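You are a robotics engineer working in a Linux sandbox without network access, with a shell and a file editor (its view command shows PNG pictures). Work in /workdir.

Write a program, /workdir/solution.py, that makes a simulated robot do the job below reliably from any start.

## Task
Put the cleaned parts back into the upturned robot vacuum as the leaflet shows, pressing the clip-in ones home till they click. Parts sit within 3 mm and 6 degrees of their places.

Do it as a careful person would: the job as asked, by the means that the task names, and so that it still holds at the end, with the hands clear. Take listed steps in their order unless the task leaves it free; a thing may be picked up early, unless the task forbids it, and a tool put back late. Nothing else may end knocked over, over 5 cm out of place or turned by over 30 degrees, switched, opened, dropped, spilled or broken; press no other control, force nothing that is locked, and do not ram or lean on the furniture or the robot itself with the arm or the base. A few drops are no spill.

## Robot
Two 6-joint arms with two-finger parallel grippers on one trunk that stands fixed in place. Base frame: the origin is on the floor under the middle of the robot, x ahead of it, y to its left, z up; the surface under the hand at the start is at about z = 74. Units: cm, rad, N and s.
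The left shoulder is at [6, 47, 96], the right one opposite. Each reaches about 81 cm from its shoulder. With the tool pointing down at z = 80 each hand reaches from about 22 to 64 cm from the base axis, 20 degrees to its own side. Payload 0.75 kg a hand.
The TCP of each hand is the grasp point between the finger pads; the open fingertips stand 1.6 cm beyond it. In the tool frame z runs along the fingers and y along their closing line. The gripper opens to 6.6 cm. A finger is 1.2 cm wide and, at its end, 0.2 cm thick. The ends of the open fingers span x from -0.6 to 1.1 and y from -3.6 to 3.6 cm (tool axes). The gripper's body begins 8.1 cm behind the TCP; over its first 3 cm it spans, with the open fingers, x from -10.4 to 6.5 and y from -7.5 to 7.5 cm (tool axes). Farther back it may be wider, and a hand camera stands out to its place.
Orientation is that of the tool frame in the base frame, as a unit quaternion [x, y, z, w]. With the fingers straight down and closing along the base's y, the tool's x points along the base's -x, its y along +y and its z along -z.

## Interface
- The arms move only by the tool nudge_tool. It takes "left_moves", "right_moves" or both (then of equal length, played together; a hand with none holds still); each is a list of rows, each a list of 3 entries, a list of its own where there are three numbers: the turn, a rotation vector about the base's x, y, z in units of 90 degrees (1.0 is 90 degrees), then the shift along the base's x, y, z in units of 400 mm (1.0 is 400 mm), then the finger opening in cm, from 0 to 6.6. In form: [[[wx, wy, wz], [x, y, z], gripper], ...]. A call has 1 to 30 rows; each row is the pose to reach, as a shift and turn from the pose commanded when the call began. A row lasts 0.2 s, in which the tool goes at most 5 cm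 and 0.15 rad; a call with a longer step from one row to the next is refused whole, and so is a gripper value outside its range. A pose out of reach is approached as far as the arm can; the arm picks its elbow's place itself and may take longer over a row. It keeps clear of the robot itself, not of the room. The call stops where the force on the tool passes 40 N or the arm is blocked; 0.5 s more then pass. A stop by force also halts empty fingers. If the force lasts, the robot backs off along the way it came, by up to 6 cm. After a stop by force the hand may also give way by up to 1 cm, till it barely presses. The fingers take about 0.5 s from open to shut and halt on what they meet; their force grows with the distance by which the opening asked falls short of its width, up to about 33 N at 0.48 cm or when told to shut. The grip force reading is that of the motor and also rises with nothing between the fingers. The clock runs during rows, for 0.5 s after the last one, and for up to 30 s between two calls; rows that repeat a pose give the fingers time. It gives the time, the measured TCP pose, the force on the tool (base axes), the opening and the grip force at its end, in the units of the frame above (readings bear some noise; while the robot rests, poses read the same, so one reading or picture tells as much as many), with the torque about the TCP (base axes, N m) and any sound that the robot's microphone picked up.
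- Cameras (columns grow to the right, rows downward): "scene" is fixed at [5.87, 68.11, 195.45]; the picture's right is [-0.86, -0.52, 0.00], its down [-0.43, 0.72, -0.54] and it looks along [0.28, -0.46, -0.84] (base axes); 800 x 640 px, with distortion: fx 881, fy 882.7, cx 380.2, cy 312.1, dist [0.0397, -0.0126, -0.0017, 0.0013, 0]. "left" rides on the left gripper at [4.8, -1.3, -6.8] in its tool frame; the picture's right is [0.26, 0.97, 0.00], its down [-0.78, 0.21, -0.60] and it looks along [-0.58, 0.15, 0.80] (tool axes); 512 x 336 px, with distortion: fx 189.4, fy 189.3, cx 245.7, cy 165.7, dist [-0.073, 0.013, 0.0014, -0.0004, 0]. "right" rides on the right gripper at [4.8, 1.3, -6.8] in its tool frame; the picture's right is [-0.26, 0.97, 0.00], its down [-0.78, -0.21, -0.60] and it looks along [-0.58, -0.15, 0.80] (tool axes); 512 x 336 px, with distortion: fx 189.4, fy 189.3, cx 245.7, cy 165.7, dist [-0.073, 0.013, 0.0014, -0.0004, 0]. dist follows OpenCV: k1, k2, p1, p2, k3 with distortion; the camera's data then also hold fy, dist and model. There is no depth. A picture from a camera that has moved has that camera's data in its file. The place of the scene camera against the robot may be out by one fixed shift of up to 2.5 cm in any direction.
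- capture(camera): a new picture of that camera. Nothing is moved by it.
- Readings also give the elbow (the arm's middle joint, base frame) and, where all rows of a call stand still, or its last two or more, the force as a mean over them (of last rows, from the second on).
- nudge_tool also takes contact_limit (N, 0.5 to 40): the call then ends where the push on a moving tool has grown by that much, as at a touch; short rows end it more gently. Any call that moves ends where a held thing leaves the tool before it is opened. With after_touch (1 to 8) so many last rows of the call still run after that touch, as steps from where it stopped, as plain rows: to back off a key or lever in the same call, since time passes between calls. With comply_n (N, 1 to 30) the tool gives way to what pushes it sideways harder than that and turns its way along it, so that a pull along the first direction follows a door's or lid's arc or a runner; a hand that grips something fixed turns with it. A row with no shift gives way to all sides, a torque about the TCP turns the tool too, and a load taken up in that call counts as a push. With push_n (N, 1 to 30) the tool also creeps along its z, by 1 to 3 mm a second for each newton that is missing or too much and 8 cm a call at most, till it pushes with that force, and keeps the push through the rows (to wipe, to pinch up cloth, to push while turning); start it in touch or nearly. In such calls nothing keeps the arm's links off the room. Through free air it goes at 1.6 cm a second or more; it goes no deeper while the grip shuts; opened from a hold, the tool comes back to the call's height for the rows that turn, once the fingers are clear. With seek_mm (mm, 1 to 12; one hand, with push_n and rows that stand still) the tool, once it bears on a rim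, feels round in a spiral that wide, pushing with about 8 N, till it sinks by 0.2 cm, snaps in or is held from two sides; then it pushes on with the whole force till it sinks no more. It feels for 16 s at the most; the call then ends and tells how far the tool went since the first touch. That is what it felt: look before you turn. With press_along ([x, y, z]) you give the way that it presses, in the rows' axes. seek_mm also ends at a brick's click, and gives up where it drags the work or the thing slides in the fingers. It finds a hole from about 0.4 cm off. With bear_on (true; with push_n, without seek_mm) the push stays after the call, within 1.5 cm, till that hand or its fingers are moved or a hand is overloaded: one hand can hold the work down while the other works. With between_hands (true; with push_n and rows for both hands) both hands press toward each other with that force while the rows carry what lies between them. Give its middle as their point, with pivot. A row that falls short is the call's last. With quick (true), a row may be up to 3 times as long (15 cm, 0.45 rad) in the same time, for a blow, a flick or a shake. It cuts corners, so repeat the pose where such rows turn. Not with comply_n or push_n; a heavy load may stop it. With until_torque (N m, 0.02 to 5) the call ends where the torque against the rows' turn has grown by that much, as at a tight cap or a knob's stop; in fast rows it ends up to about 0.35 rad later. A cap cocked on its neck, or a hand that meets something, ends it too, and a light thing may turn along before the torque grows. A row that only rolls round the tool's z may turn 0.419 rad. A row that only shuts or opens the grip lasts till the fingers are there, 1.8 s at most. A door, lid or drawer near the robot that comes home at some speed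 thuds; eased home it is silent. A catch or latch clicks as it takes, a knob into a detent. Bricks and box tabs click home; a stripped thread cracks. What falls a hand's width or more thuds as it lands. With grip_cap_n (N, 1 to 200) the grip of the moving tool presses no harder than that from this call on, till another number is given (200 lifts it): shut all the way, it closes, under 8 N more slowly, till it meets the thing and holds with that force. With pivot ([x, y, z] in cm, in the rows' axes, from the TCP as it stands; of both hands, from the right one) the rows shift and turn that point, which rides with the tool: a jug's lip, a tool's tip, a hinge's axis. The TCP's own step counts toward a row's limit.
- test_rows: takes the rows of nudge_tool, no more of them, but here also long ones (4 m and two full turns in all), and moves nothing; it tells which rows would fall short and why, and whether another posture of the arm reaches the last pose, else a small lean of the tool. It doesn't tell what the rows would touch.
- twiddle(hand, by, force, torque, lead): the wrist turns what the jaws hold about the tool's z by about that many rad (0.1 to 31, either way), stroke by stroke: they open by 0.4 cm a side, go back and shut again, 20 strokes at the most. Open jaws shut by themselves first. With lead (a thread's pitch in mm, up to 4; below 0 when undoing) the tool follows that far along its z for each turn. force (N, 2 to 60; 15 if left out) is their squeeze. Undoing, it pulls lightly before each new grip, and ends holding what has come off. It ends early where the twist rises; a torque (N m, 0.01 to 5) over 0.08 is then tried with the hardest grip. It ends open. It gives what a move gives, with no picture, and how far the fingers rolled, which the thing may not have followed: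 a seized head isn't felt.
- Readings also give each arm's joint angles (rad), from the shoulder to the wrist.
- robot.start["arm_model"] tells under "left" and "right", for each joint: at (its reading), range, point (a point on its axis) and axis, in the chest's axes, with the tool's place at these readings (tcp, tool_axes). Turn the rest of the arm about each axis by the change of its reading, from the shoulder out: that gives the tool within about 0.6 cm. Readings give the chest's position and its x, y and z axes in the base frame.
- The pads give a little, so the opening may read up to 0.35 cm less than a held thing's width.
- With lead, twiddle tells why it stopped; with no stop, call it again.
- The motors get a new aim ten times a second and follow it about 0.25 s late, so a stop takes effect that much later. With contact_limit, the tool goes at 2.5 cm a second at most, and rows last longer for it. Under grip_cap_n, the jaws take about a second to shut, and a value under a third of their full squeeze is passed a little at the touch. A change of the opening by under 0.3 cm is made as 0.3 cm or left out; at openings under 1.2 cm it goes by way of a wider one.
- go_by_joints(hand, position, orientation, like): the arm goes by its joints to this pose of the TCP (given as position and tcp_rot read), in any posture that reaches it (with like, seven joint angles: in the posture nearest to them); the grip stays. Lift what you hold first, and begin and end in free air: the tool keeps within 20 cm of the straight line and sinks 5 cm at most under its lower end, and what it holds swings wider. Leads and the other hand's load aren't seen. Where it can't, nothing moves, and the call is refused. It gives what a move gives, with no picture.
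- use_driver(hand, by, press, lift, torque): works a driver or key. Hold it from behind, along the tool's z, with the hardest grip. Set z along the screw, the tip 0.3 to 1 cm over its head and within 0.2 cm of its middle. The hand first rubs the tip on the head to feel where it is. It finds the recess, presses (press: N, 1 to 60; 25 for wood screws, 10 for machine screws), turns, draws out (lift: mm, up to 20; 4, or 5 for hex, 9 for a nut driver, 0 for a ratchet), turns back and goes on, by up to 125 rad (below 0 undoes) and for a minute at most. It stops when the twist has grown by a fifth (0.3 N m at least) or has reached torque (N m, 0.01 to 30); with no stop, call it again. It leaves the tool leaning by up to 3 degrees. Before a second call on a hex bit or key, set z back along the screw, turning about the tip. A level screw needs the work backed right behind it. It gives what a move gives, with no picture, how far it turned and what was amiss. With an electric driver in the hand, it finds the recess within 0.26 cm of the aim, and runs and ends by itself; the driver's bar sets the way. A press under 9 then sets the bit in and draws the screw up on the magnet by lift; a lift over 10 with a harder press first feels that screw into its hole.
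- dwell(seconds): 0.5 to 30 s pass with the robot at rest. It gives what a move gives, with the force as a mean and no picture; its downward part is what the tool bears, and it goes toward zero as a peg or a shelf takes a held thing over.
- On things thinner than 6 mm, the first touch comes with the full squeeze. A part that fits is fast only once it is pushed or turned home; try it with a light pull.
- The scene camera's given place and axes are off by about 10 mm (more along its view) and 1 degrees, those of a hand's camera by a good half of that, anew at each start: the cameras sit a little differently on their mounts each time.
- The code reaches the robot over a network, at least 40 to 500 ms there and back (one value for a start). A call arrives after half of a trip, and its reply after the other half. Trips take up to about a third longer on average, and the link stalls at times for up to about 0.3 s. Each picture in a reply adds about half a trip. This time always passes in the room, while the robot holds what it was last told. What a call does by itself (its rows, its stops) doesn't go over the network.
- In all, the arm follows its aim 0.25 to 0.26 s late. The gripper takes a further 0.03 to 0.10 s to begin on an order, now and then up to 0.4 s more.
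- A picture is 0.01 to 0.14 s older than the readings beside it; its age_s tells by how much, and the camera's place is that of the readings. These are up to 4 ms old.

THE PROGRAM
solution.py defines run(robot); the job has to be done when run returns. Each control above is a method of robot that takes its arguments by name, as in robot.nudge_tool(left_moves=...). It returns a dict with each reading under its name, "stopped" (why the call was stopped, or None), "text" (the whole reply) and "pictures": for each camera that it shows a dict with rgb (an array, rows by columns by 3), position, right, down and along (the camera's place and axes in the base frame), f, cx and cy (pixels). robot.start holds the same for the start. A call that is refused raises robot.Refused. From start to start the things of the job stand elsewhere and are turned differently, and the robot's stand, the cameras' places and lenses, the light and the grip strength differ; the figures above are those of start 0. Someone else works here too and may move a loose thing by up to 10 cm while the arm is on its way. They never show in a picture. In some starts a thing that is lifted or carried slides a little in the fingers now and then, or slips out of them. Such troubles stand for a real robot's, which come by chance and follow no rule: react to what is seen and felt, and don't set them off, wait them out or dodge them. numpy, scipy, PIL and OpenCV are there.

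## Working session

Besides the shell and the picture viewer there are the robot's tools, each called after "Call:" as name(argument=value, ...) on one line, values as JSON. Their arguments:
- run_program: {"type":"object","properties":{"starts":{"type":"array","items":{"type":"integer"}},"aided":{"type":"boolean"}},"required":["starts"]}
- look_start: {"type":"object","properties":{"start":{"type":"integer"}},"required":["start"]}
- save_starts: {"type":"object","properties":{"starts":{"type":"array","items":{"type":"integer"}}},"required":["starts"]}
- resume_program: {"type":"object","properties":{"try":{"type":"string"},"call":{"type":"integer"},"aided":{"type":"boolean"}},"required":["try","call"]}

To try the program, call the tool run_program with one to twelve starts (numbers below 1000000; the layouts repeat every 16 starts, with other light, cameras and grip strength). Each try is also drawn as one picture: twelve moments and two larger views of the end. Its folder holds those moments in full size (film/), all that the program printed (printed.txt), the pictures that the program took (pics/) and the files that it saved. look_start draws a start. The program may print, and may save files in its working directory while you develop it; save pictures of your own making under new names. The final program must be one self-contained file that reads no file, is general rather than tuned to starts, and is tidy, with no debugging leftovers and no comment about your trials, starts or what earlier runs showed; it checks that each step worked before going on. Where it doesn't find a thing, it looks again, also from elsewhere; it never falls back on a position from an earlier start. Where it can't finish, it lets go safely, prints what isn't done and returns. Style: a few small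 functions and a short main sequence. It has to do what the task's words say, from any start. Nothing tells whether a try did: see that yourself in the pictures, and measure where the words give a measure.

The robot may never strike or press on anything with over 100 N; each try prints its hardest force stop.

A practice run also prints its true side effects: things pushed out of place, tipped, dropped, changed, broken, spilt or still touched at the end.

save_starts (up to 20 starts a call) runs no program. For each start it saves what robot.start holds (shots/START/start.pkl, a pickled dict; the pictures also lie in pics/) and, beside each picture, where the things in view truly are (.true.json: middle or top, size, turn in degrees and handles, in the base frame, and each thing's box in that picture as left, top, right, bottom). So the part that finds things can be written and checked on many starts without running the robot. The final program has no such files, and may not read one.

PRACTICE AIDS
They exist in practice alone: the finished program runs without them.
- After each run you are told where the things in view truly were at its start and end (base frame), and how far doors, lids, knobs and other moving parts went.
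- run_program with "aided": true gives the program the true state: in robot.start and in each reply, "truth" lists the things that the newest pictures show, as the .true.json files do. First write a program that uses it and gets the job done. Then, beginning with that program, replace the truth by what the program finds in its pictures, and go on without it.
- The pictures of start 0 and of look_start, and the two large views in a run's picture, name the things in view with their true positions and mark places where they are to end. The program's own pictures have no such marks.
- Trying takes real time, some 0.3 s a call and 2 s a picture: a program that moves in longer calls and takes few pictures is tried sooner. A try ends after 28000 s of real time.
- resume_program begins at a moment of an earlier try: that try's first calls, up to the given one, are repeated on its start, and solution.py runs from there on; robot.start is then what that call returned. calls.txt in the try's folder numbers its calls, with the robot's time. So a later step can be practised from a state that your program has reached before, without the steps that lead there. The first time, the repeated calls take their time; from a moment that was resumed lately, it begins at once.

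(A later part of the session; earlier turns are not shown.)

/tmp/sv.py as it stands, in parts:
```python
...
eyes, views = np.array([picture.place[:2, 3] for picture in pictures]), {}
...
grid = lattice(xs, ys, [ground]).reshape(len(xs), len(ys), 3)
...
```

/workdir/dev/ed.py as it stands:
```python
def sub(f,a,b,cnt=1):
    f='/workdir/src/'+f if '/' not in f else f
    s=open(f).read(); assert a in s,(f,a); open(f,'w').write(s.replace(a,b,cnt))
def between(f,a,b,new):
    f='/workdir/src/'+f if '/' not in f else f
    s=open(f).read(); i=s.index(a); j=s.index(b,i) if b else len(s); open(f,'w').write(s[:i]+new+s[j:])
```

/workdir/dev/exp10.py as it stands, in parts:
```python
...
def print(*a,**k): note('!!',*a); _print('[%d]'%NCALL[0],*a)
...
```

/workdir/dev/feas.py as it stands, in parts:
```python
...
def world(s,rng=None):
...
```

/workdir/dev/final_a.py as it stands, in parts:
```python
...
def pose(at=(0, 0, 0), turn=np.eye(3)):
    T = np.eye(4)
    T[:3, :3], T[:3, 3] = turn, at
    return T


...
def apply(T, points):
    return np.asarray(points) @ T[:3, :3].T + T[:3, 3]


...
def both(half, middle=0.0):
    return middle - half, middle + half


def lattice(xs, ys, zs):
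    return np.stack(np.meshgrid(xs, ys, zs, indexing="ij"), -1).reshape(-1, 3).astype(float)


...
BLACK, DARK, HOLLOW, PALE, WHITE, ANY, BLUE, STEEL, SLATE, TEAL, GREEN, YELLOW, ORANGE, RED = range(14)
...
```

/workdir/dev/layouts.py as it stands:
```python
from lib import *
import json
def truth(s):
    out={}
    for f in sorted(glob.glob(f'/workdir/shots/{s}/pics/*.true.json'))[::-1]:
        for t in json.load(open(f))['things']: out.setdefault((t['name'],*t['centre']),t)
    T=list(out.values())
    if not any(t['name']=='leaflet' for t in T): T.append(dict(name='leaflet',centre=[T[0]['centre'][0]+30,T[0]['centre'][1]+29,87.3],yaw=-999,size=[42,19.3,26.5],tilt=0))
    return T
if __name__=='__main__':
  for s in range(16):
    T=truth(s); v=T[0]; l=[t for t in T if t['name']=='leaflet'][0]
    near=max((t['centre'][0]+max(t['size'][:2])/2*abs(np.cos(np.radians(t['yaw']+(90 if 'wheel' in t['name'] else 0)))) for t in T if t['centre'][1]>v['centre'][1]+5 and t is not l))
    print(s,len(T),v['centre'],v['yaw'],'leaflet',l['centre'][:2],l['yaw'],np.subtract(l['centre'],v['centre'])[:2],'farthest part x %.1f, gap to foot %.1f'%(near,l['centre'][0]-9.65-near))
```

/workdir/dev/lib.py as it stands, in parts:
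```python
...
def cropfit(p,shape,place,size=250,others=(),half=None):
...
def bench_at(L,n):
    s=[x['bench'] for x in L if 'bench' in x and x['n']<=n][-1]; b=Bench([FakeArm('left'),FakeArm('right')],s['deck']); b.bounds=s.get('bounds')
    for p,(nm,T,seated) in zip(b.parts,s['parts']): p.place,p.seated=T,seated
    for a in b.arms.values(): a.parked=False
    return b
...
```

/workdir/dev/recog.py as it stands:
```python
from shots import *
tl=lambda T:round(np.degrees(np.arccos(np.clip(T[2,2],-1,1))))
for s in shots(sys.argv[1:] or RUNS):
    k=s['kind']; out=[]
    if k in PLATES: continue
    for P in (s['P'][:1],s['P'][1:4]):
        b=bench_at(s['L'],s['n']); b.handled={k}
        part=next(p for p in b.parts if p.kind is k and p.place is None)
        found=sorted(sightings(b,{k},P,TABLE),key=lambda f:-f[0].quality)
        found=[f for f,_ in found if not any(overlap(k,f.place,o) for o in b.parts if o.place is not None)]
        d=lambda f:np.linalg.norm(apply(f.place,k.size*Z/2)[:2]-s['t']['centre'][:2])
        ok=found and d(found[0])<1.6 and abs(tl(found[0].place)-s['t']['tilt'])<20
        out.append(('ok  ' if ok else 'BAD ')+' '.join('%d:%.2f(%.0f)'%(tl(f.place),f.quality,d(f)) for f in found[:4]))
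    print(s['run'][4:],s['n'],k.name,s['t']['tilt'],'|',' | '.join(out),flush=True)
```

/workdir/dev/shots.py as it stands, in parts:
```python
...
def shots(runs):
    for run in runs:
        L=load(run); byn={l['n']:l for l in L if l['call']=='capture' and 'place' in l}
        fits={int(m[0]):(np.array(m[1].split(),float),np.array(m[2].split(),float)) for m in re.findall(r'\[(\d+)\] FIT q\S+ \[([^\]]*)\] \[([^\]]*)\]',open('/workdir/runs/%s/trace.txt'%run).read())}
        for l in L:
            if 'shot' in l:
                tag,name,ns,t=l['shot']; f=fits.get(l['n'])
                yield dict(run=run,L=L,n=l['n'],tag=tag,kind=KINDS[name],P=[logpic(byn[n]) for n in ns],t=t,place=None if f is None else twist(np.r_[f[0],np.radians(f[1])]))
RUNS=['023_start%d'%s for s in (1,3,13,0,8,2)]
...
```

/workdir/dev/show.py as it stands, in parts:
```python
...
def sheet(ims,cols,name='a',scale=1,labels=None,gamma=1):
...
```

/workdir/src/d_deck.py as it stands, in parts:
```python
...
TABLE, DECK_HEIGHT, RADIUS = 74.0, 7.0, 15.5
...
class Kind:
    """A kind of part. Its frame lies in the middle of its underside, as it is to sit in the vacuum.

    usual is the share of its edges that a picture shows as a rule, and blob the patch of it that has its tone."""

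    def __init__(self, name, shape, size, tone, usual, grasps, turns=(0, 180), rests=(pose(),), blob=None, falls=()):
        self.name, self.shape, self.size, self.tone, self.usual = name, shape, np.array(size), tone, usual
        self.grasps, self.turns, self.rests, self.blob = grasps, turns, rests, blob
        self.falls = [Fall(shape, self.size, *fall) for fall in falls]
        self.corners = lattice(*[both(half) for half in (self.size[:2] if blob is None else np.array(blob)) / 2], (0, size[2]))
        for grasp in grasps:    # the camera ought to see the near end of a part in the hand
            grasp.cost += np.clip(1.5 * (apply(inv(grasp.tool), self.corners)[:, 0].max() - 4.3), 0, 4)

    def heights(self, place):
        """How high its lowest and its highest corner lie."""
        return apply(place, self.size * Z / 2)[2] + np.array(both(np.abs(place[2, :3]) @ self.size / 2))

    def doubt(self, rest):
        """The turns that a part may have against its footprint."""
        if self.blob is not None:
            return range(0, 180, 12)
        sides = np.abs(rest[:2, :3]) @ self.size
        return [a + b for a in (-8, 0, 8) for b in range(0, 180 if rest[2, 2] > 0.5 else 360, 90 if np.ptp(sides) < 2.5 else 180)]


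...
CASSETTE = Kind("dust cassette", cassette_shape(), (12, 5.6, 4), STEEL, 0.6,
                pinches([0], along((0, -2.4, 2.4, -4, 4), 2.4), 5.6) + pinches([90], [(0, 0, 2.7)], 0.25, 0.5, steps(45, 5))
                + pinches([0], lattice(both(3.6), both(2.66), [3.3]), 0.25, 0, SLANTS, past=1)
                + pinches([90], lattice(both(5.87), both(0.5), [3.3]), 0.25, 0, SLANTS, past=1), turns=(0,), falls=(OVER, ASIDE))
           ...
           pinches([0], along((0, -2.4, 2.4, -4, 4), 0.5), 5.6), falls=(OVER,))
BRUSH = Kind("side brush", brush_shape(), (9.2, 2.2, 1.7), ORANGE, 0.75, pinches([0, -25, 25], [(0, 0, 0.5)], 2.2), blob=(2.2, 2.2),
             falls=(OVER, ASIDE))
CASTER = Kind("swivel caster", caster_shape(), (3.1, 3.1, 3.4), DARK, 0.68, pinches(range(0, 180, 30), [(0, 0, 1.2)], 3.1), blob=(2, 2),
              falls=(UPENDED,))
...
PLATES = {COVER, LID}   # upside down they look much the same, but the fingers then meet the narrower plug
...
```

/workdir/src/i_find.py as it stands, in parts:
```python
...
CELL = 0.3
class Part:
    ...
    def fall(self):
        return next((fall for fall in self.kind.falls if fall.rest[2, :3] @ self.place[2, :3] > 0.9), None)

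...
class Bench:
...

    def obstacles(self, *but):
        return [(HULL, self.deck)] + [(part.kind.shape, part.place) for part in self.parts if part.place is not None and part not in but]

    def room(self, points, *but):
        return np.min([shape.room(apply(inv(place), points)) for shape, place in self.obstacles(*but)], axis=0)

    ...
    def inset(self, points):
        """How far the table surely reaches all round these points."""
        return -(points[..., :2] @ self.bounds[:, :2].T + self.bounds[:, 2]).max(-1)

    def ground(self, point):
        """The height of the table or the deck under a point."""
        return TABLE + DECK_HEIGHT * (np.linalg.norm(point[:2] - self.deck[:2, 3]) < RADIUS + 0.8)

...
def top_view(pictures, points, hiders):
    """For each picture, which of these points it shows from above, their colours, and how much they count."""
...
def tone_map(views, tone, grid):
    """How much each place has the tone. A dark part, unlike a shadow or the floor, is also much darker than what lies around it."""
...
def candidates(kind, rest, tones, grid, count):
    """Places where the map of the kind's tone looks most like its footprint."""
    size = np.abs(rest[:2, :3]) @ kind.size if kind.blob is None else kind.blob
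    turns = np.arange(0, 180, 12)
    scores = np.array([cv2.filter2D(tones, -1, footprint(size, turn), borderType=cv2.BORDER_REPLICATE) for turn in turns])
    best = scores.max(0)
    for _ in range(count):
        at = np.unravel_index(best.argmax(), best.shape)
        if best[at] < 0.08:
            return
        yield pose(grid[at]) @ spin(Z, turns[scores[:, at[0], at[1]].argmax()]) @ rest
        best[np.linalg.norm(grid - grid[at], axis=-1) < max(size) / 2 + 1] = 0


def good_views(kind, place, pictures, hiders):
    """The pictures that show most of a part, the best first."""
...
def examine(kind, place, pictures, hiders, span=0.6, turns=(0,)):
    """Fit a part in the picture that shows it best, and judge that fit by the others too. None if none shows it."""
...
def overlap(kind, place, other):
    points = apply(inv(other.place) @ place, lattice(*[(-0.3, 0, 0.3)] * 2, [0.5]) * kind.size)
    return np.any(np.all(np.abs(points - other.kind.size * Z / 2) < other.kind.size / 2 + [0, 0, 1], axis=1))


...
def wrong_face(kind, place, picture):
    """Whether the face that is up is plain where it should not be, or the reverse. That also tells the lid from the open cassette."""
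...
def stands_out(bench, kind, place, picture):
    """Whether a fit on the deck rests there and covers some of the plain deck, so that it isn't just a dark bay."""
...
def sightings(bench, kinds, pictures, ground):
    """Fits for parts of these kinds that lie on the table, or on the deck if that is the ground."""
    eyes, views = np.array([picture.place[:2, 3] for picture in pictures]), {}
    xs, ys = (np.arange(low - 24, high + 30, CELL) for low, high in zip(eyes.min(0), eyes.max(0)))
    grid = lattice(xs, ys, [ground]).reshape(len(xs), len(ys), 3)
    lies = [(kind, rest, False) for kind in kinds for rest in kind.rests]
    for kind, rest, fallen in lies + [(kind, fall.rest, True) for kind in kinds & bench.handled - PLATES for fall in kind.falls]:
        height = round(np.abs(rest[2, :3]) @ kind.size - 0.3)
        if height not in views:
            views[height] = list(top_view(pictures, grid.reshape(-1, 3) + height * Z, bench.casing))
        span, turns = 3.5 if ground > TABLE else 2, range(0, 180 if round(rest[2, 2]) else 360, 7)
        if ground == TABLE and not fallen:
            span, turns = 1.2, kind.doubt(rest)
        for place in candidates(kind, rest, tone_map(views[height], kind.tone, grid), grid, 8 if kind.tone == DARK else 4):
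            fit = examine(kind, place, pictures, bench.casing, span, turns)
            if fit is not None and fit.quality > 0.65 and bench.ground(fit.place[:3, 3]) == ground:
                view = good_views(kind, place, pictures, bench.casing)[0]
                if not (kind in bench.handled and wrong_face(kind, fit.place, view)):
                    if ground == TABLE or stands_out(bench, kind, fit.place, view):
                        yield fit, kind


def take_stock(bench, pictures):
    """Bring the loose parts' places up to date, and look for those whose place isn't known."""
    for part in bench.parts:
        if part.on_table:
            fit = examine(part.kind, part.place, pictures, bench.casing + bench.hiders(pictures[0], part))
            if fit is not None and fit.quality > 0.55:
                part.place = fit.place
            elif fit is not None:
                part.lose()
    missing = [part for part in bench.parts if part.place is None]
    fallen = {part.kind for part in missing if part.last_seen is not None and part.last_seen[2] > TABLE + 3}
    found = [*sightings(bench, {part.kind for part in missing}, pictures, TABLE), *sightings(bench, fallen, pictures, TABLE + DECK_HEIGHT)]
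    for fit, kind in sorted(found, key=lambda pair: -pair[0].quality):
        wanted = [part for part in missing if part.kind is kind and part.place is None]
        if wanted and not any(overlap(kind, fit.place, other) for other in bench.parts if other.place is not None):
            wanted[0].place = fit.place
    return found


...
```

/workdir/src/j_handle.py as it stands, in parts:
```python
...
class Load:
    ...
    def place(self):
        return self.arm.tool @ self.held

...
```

```bash
cd /workdir/dev; sed -i "s/part=next(p for p in b.parts if p.kind is k and p.place is None)/part=min((p for p in b.parts if p.kind is k),key=lambda p:0 if p.place is None else np.linalg.norm(p.place[:2,3]-s['t']['centre'][:2])); part.place=None/" recog.py; time (python3 recog.py 023_start1 023_start3 023_start13 > /tmp/r1.txt 2>&1 &  python3 recog.py 023_start0 023_start8 023_start2 > /tmp/r2.txt 2>&1; wait); cat /tmp/r1.txt /tmp/r2.txt
```

```text
start1 139 battery pack 180 | ok  180:0.88(0) 180:0.88(0) | ok  180:1.08(0) 89:0.77(0)
start1 187 battery pack 0 | ok  0:1.14(0) 92:0.65(0) | ok  0:1.10(0)
start1 442 swivel caster 91 | BAD 0:0.68(16) | BAD 
start1 491 swivel caster 0 | ok  0:0.74(0) | ok  0:0.92(0)
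start1 545 side brush 90 | ok  90:0.98(0) | ok  90:0.88(0)
start1 590 pleated filter 180 | ok  180:1.23(0) 180:1.23(0) 180:1.23(0) | ok  180:1.26(0) 180:1.24(0) 180:0.74(1)
start1 636 pleated filter 0 | ok  0:1.00(0) | ok  0:1.07(0)
start1 811 dust cassette 0 | BAD 91:1.15(1) | ok  1:1.16(0) 92:0.75(1) 1:0.65(6)
start3 173 battery pack 90 | ok  90:0.96(0) 90:0.96(0) 90:0.96(0) | ok  91:0.96(1) 90:0.93(0)
start3 220 battery pack 0 | ok  0:1.14(0) | ok  0:1.10(0)
start3 403 swivel caster 91 | ok  90:0.78(0) | BAD 
start3 454 swivel caster 0 | ok  0:0.96(0) | ok  0:0.96(0)
start3 532 side brush 180 | ok  180:0.98(1) 90:0.76(1) | ok  180:1.01(1) 90:0.67(1)
start3 576 side brush 0 | ok  0:1.12(1) 90:0.80(0) | ok  0:1.11(0) 90:0.71(1)
start13 142 battery pack 180 | ok  180:0.98(1) | ok  180:1.12(1)
start13 189 battery pack 0 | ok  0:1.11(1) | ok  0:1.15(1) 90:0.82(1) 90:0.82(1)
start13 392 swivel caster 91 | BAD  | BAD 
start13 436 swivel caster 0 | ok  0:0.87(0) | ok  0:0.72(0)
start13 483 side brush 180 | ok  180:1.01(1) | ok  180:1.00(1) 90:0.86(1)
start13 525 side brush 0 | ok  0:1.13(1) 0:1.13(1) 90:0.71(1) | ok  0:1.09(1) 90:0.74(1)
start13 569 pleated filter 180 | ok  180:1.18(0) 180:1.18(0) 180:1.18(0) | ok  180:1.25(1) 180:1.25(0) 180:1.25(1)
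start13 615 pleated filter 0 | ok  0:0.86(0) | ok  1:0.89(0)
start13 705 dust cassette 0 | ok  1:1.04(1) 0:0.92(5) 92:0.88(1) | ok  1:0.92(1) 1:0.79(6)
start0 170 battery pack 90 | ok  90:0.91(1) 90:0.91(1) 90:0.91(1) | ok  90:1.10(1) 90:0.92(1)
start0 484 swivel caster 91 | BAD  | BAD 
start0 530 swivel caster 0 | ok  0:0.68(1) | ok  0:0.92(1)
start0 575 pleated filter 180 | ok  180:1.21(1) 180:1.21(1) | ok  180:1.22(1) 180:0.69(1)
start0 626 pleated filter 0 | ok  0:0.93(0) | ok  0:1.00(0)
start8 172 battery pack 90 | ok  90:0.88(0) 90:0.88(0) 90:0.88(0) | ok  91:0.91(0) 91:0.90(0) 93:0.69(0)
start8 222 battery pack 90 | ok  90:1.05(0) | ok  90:1.03(0)
start8 270 battery pack 0 | ok  0:1.11(0) 88:0.70(2) | ok  0:1.14(0) 91:0.82(0)
start8 449 swivel caster 91 | BAD  | BAD 
start8 493 swivel caster 0 | ok  0:1.03(0) | ok  0:1.04(0) 90:0.69(26)
start8 538 side brush 0 | ok  0:1.11(0) 90:0.76(0) | ok  0:1.09(0) 90:0.72(0)
start8 586 pleated filter 180 | ok  180:1.25(1) 180:1.25(1) 180:1.25(1) 180:1.25(1) | ok  180:1.25(1) 180:1.25(1) 180:1.24(1)
start8 632 pleated filter 0 | ok  0:1.01(0) | ok  0:1.13(0) 0:1.06(0)
start2 140 battery pack 90 | ok  90:0.95(0) 90:0.95(0) | ok  90:1.09(0) 90:1.04(0) 90:0.77(0)
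start2 188 battery pack 90 | ok  90:0.76(0) 90:0.75(0) | ok  90:0.89(0)
start2 235 battery pack 0 | ok  0:1.12(0) 89:0.73(2) | ok  0:1.08(0) 89:0.69(0)
start2 408 swivel caster 91 | BAD  | BAD 90:0.65(33)
start2 454 swivel caster 0 | ok  0:0.89(0) | ok  0:0.99(0) 0:0.73(26)
start2 496 side brush 0 | ok  0:1.12(0) 90:0.77(0) | ok  0:1.10(0) 90:0.77(0)
start2 582 pleated filter 0 | ok  1:0.92(0) | ok  0:0.90(0)
real	0m45.022s
user	1m23.610s
sys	0m0.208s
```

```bash
cd /workdir/dev; cat > /tmp/t.py <<'EOF'
from shots import *
ims=[];lab=[]
for s in shots(RUNS):
    k=s['kind']
    if not((k is CASTER and s['t']['tilt']>45) or (k is CASSETTE and s['n']==811)): continue
    b=bench_at(s['L'],s['n']); T=s['place']; mid=apply(T,k.size*Z/2)
    for P in (s['P'][:1],s['P'][1:4]):
        eyes=np.array([p.place[:2,3] for p in P]); xs,ys=(np.arange(l-24,h+30,CELL) for l,h in zip(eyes.min(0),eyes.max(0))); grid=lattice(xs,ys,[TABLE]).reshape(len(xs),len(ys),3)
        rest=k.falls[0].rest if k is CASTER else pose(); txt=''
        for h in (3,1.5):
            tm=tone_map(list(top_view(P,grid.reshape(-1,3)+h*Z,b.casing)),k.tone,grid)
            C=list(candidates(k,rest,tm,grid,16)); d=[np.linalg.norm(apply(c,k.size*Z/2)[:2]-mid[:2]) for c in C]; i=int(np.argmin(d))
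            f=examine(k,C[i],P,b.casing,2,range(0,360,7))
            txt+=' h%.1f: cand %d/%d d%.1f q%.2f'%(h,i,len(C),d[i],f.quality if f else 0)
        g=examine(k,T,P,b.casing,.6); V=good_views(k,T,P,b.casing)
        if V: ims.append(cropfit(V[0],k.shape,g.place,220)); lab.append('%.2f'%g.quality)
        print(s['run'],txt,'| true q',g and round(g.quality,2),V and wrong_face(k,g.place,V[0]))
sheet(ims,7,labels=lab)
EOF
PYTHONPATH=.:$PYTHONPATH python3 /tmp/t.py
```

```text
023_start1  h3.0: cand 9/16 d0.9 q1.05 h1.5: cand 13/16 d1.1 q1.05 | true q 1.1 False
023_start1  h3.0: cand 2/16 d11.1 q0.58 h1.5: cand 4/16 d10.9 q0.59 | true q 0.88 False
023_start1  h3.0: cand 1/6 d1.7 q1.15 h1.5: cand 1/7 d2.1 q1.15 | true q 1.12 False
023_start1  h3.0: cand 1/7 d0.2 q1.16 h1.5: cand 1/7 d2.2 q1.16 | true q 1.16 False
023_start3  h3.0: cand 4/16 d0.9 q0.78 h1.5: cand 3/16 d1.4 q0.78 | true q 0.79 False
023_start3  h3.0: cand 9/16 d1.1 q0.90 h1.5: cand 2/16 d1.1 q0.90 | true q 0.9 False
023_start13  h3.0: cand 9/16 d1.1 q0.99 h1.5: cand 8/16 d1.2 q0.99 | true q 1.03 False
023_start13  h3.0: cand 9/16 d1.2 q0.88 h1.5: cand 10/16 d1.0 q0.88 | true q 0.92 False
023_start0  h3.0: cand 11/16 d1.1 q0.99 h1.5: cand 11/16 d0.9 q0.99 | true q 0.99 False
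023_start0  h3.0: cand 3/16 d7.7 q0.56 h1.5: cand 3/16 d8.0 q0.56 | true q 0.85 False
023_start8  h3.0: cand 12/16 d5.3 q0.35 h1.5: cand 12/16 d5.0 q0.41 | true q 0.86 False
023_start8  h3.0: cand 2/16 d9.9 q0.54 h1.5: cand 12/16 d8.4 q0.59 | true q 1.0 False
023_start2  h3.0: cand 11/16 d0.8 q0.93 h1.5: cand 8/16 d1.0 q0.93 | true q 0.92 False
023_start2  h3.0: cand 11/16 d13.0 q0.36 h1.5: cand 5/16 d13.1 q0.54 | true q 0.83 False
```

View /workdir/pics/a.png

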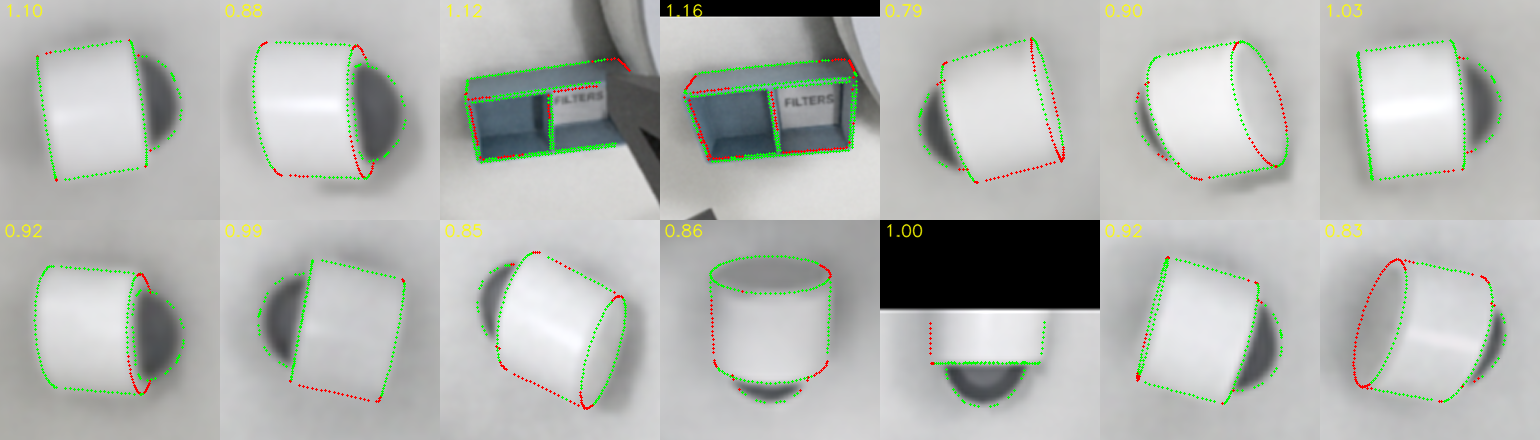

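```bash
cd /workdir/dev; cat > /tmp/e1.py <<'EOF'
from ed import *
sub('d_deck.py','blob=(2.2, 2.2)','blob=(2.2, 2.2, 1.7)')
sub('d_deck.py','blob=(2, 2)','blob=(2, 2, 1)')
sub('d_deck.py','''        self.corners = lattice(*[both(half) for half in (self.size[:2] if blob is None else np.array(blob)) / 2], (0, size[2]))''','''        self.corners = lattice(*[both(side / 2) for side in (blob or size)[:2]], (0, size[2]))''')
sub('d_deck.py','blob the patch of it that has its tone','blob the size of the piece that has its tone')
sub('i_find.py','''@ kind.size if kind.blob is None else kind.blob''','''@ (kind.blob or kind.size)''')
between('i_find.py','''    lies = [(kind, rest, False)''','def take_stock','''    free = bench.room(grid + 0.9 * Z) > 0.3
    for kind, rest, handicap in [(kind, *lie) for kind in kinds for lie in bench.lies(kind)]:
        height = round(np.abs(rest[2, :3]) @ kind.size - 0.3)
        if height not in views:
            views[height] = list(top_view(pictures, grid.reshape(-1, 3) + height * Z, bench.casing))
        span, turns = 1.2, kind.doubt(rest)
        if kind in bench.handled:
            span, turns = 2 if ground == TABLE else 3.5, range(0, 180 if round(rest[2, 2]) else 360, 7)
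        for place in candidates(kind, rest, free * tone_map(views[height], kind.tone, grid), grid, 8 if kind.tone == DARK else 4):
            fit = examine(kind, place, pictures, bench.casing, span, turns)
            if fit is not None and fit.quality > 0.65 + handicap and bench.ground(fit.place[:3, 3]) == ground:
                fit.quality, view = fit.quality - handicap, good_views(kind, place, pictures, bench.casing)[0]
                if not (kind in bench.handled and wrong_face(kind, fit.place, view)):
                    if ground == TABLE or stands_out(bench, kind, fit.place, view):
                        yield fit, kind


''')
sub('i_find.py','''    def obstacles(self, *but):''','''    def lies(self, kind):
        """The ways that a part may lie, each with how much better than an upright one it has to fit."""
        return [(rest, 0) for rest in kind.rests] + [(fall.rest, 0.1) for fall in kind.falls if kind in self.handled - PLATES]

    def obstacles(self, *but):''')
EOF
PYTHONPATH=.:$PYTHONPATH python3 /tmp/e1.py;  time (python3 recog.py 023_start1 023_start3 023_start13 > /tmp/r1.txt 2>&1 &  python3 recog.py 023_start0 023_start8 023_start2 > /tmp/r2.txt 2>&1; wait); cat /tmp/r1.txt /tmp/r2.txt | grep -E "BAD|caster|cassette|Error|line"
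```

```text
start1 442 swivel caster 91 | ok  90:0.95(0) 0:0.65(16) | BAD 
start1 491 swivel caster 0 | ok  0:0.74(0) | ok  0:0.75(0)
start1 811 dust cassette 0 | ok  0:1.15(0) 91:1.05(1) | ok  1:1.16(0) 0:0.81(6)
start3 403 swivel caster 91 | ok  90:0.68(0) | ok  90:0.80(0)
start3 454 swivel caster 0 | ok  0:0.96(0) | ok  0:0.96(0)
start13 392 swivel caster 91 | ok  90:0.89(0) | ok  90:0.78(1)
start13 436 swivel caster 0 | ok  0:0.87(0) | ok  0:0.72(0)
start13 705 dust cassette 0 | ok  1:1.04(1) 0:0.92(5) 92:0.78(1) | ok  1:0.91(1) 1:0.80(6)
start0 484 swivel caster 91 | ok  90:0.89(1) | BAD 
start0 530 swivel caster 0 | ok  0:0.66(1) | ok  0:0.92(1)
start8 449 swivel caster 91 | BAD  | BAD 
start8 493 swivel caster 0 | ok  0:1.03(0) | ok  0:1.04(0)
start2 408 swivel caster 91 | ok  90:0.83(0) | BAD 0:0.73(34)
start2 454 swivel caster 0 | ok  0:0.91(0) | ok  0:0.98(0) 0:0.72(26) 0:0.72(26)
real	0m59.398s
user	1m49.672s
sys	0m0.277s
```

```bash
cd /workdir/dev; cat > /tmp/t.py <<'EOF'
from shots import *
ims=[];lab=[]
for s in shots(RUNS):
    k=s['kind']
    if k is not CASTER: continue
    b=bench_at(s['L'],s['n']); T=s['place']; mid=apply(T,k.size*Z/2); b.handled={k}
    next(p for p in b.parts if p.kind is k).place=None
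    for P in (s['P'][:1],s['P'][1:4],s['P'][1:2],s['P'][2:3],s['P'][3:4]):
        for f,_ in sightings(b,{k},P,TABLE):
            if np.linalg.norm(apply(f.place,k.size*Z/2)-mid)>2 and not any(overlap(k,f.place,o) for o in b.parts if o.place is not None):
                V=good_views(k,f.place,P,b.casing)
                if V: ims.append(cropfit(V[0],k.shape,f.place,180,half=25)); lab.append('%.2f a%.0f d%.0f n%d'%(f.quality,f.amount,np.linalg.norm(V[0].place[:3,3]-f.place[:3,3]),len(V)))
        if s['t']['tilt']<45: continue
        eyes=np.array([p.place[:2,3] for p in P]); xs,ys=(np.arange(l-24,h+30,CELL) for l,h in zip(eyes.min(0),eyes.max(0))); grid=lattice(xs,ys,[TABLE]).reshape(len(xs),len(ys),3)
        rest=k.falls[0].rest; txt=''; free=b.room(grid+.9*Z)>.3
        for h in (3,2,1.5):
            tm=free*tone_map(list(top_view(P,grid.reshape(-1,3)+h*Z,b.casing)),k.tone,grid)
            C=list(candidates(k,rest,tm,grid,16)); d=[np.linalg.norm(apply(c,k.size*Z/2)[:2]-mid[:2]) for c in C]; i=int(np.argmin(d)) if d else -1
            txt+=' h%.1f: %s'%(h,'%d/%d'%(i,len(C)) if d and d[i]<2.5 else '-')
        print(s['run'],len(P),txt)
sheet(ims,8,labels=lab)
EOF
PYTHONPATH=.:$PYTHONPATH python3 /tmp/t.py
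```

```text
023_start1 1  h3.0: 3/16 h2.0: 7/16 h1.5: 10/16
023_start1 3  h3.0: - h2.0: - h1.5: -
023_start1 1  h3.0: 0/16 h2.0: 1/16 h1.5: 0/16
023_start1 1  h3.0: - h2.0: - h1.5: -
023_start1 1  h3.0: 1/16 h2.0: 0/16 h1.5: 1/16
023_start3 1  h3.0: 1/16 h2.0: 1/16 h1.5: 1/16
023_start3 3  h3.0: 6/16 h2.0: 4/16 h1.5: 3/16
023_start3 1  h3.0: 13/16 h2.0: - h1.5: 10/16
023_start3 1  h3.0: 0/11 h2.0: 0/14 h1.5: 0/16
023_start3 1  h3.0: 2/15 h2.0: 0/15 h1.5: 0/13
023_start13 1  h3.0: 2/16 h2.0: 2/16 h1.5: 2/16
023_start13 3  h3.0: 4/16 h2.0: 3/16 h1.5: 2/16
023_start13 1  h3.0: 0/16 h2.0: 0/16 h1.5: 0/16
023_start13 1  h3.0: - h2.0: - h1.5: 12/16
023_start13 1  h3.0: 3/16 h2.0: 3/16 h1.5: 3/16
023_start0 1  h3.0: 6/16 h2.0: 6/16 h1.5: 5/16
023_start0 3  h3.0: 13/16 h2.0: 13/16 h1.5: 13/16
023_start0 1  h3.0: - h2.0: - h1.5: 12/16
023_start0 1  h3.0: 13/16 h2.0: - h1.5: 15/16
023_start0 1  h3.0: 3/16 h2.0: 4/16 h1.5: 3/16
023_start8 1  h3.0: - h2.0: 11/16 h1.5: 13/16
023_start8 3  h3.0: 12/16 h2.0: 13/16 h1.5: -
023_start8 1  h3.0: 11/16 h2.0: 13/16 h1.5: 10/16
023_start8 1  h3.0: 6/16 h2.0: 3/16 h1.5: 3/16
023_start8 1  h3.0: 10/16 h2.0: 11/16 h1.5: 11/16
023_start2 1  h3.0: 7/16 h2.0: 3/16 h1.5: 2/16
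023_start2 3  h3.0: 12/16 h2.0: 9/16 h1.5: 11/16
023_start2 1  h3.0: 0/16 h2.0: 0/16 h1.5: 0/16
023_start2 1  h3.0: - h2.0: - h1.5: 15/16
023_start2 1  h3.0: 5/16 h2.0: 7/16 h1.5: 2/16
```

View /workdir/pics/a.png

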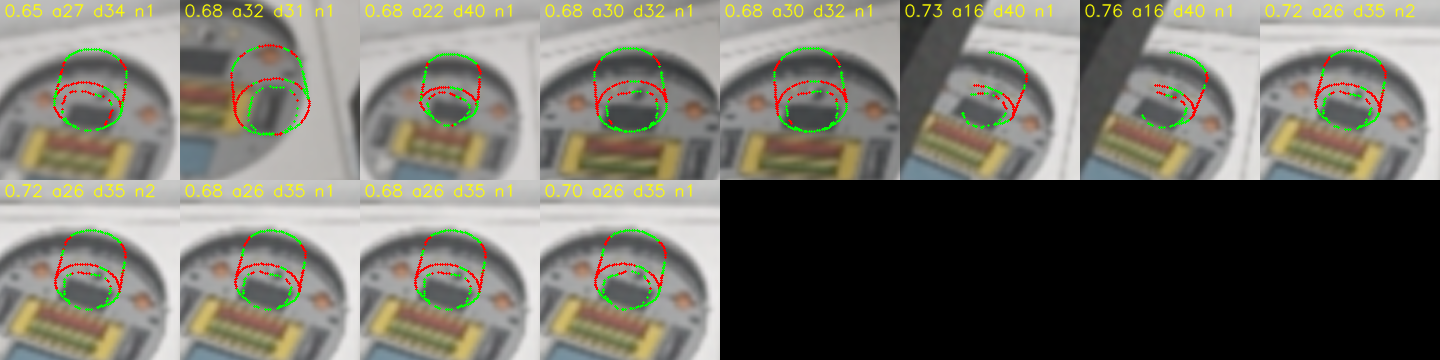

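```bash
cd /workdir/dev; cat > /tmp/t.py <<'EOF'
from shots import *
for s in shots(RUNS):
    k=s['kind']
    if k is not CASTER: continue
    b=bench_at(s['L'],s['n']); T=s['place']; mid=apply(T,k.size*Z/2); b.handled={k}
    next(p for p in b.parts if p.kind is k).place=None; out=[]
    for P in (s['P'][:1],s['P'][1:4],s['P'][1:2],s['P'][2:3],s['P'][3:4]):
        for f,_ in sightings(b,{k},P,TABLE):
            if np.linalg.norm(apply(f.place,k.size*Z/2)-mid)>2 and not any(overlap(k,f.place,o) for o in b.parts if o.place is not None):
                out.append('%.2f %s in%.0f'%(f.quality,(f.place-b.deck)[:2,3].round(),b.inset(f.place[:3,3])))
    print(s['run'],'true inset %.0f'%b.inset(mid),out)
from feas import world,truth
for s in range(16):
    b=world(s); l=[t for t in truth(s) if t['name']=='leaflet']
    if l: l=l[0]; c=np.array(l['centre']); print(s,(c-b.deck[:3,3]).round(),l['size'],'foot inset',b.inset(c+np.array([(-l['size'][1]/2,y,0) for y in (-20,-10,0,10,20)])).round())
EOF
PYTHONPATH=.:$PYTHONPATH python3 /tmp/t.py
```

```text
023_start1 true inset 6 ['0.65 [21. 25.] in-5', '0.68 [25. 28.] in-9', '0.68 [22. 25.] in-6']
023_start1 true inset 4 []
023_start3 true inset 8 []
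023_start3 true inset 10 []
023_start13 true inset 4 []
023_start13 true inset 4 []
023_start0 true inset 2 []
023_start0 true inset 3 []
023_start8 true inset 0 []
023_start8 true inset 14 ['0.68 [24. 26.] in-3', '0.68 [24. 26.] in-3']
023_start2 true inset 2 ['0.73 [24. 25.] in-8', '0.76 [24. 25.] in-8']
023_start2 true inset 6 ['0.72 [24. 26.] in-8', '0.72 [24. 26.] in-7', '0.68 [24. 26.] in-8', '0.68 [24. 26.] in-7', '0.70 [24. 26.] in-7']
0 [32. 30.  6.] [42.0, 19.3, 26.5] foot inset [ 3. -0. -3. -6. -9.]
1 [28. 30.  6.] [42.0, 19.3, 26.5] foot inset [ 0. -1. -3. -4. -5.]
2 [30. 29.  6.] [42, 19.3, 26.5] foot inset [ -1.  -3.  -5.  -7. -12.]
3 [29. 30.  6.] [42.0, 19.3, 26.5] foot inset [-1. -3. -4. -5. -8.]
4 [30. 29.  6.] [42, 19.3, 26.5] foot inset [  3.   0.  -3.  -6. -12.]
5 [30. 29.  6.] [42, 19.3, 26.5] foot inset [-1. -3. -5. -7. -8.]
6 [30. 28.  6.] [42.0, 19.3, 26.5] foot inset [ 5.  2. -1. -3. -6.]
7 [28. 26.  6.] [42.0, 19.3, 26.5] foot inset [ 3.  1. -2. -5. -7.]
8 [31. 31.  6.] [42.0, 19.3, 26.5] foot inset [ 4.  1. -1. -3. -5.]
9 [30. 29.  6.] [42, 19.3, 26.5] foot inset [ 1. -0. -2. -3. -5.]
10 [29. 29.  6.] [42.0, 19.3, 26.5] foot inset [ 0. -2. -4. -6. -8.]
11 [30. 27.  6.] [42.0, 19.3, 26.5] foot inset [ 7.  5.  2. -0. -3.]
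12 [30. 29.  6.] [42, 19.3, 26.5] foot inset [  1.  -0.  -3.  -8. -15.]
13 [28. 28.  6.] [42.0, 19.3, 26.5] foot inset [ 0. -1. -2. -3. -9.]
14 [30. 29.  6.] [42, 19.3, 26.5] foot inset [ -1.  -3.  -5.  -8. -12.]
15 [30. 29.  6.] [42, 19.3, 26.5] foot inset [-0. -2. -4. -6. -7.]
```

```bash
cd /workdir; md5sum solution.py dev/final_a.py; wc -l src/*.py solution.py; ls runs | tail -30; cat dev/build.sh
```

```text
e88358e4694bfc8c0a69a4fd0fcda239  solution.py
e88358e4694bfc8c0a69a4fd0fcda239  dev/final_a.py
    98 src/a_geometry.py
   284 src/b_vision.py
    89 src/c_robot_model.py
   219 src/d_deck.py
   103 src/f_calibrate.py
    98 src/g_plan.py
   218 src/h_arm.py
   314 src/i_find.py
   266 src/j_handle.py
   196 src/k_main.py
  1825 solution.py
  3710 total
018_start107
018_start108
018_start110
018_start111
018_start114
019_start101
020_start100
020_start102
020_start103
020_start104
020_start105
020_start109
021_start106
021_start112
021_start113
021_start115
021_start120
021_start125
022_start116
022_start118
022_start119
022_start121
022_start127
022_start130
023_start0
023_start1
023_start13
023_start2
023_start3
023_start8
#!/bin/bash
# build.sh [dev tail files...]
cd /workdir; cat src/[a-z]_*.py "$@" > solution.py; python3 -c "import ast;ast.parse(open('solution.py').read())" && wc -l solution.py
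```

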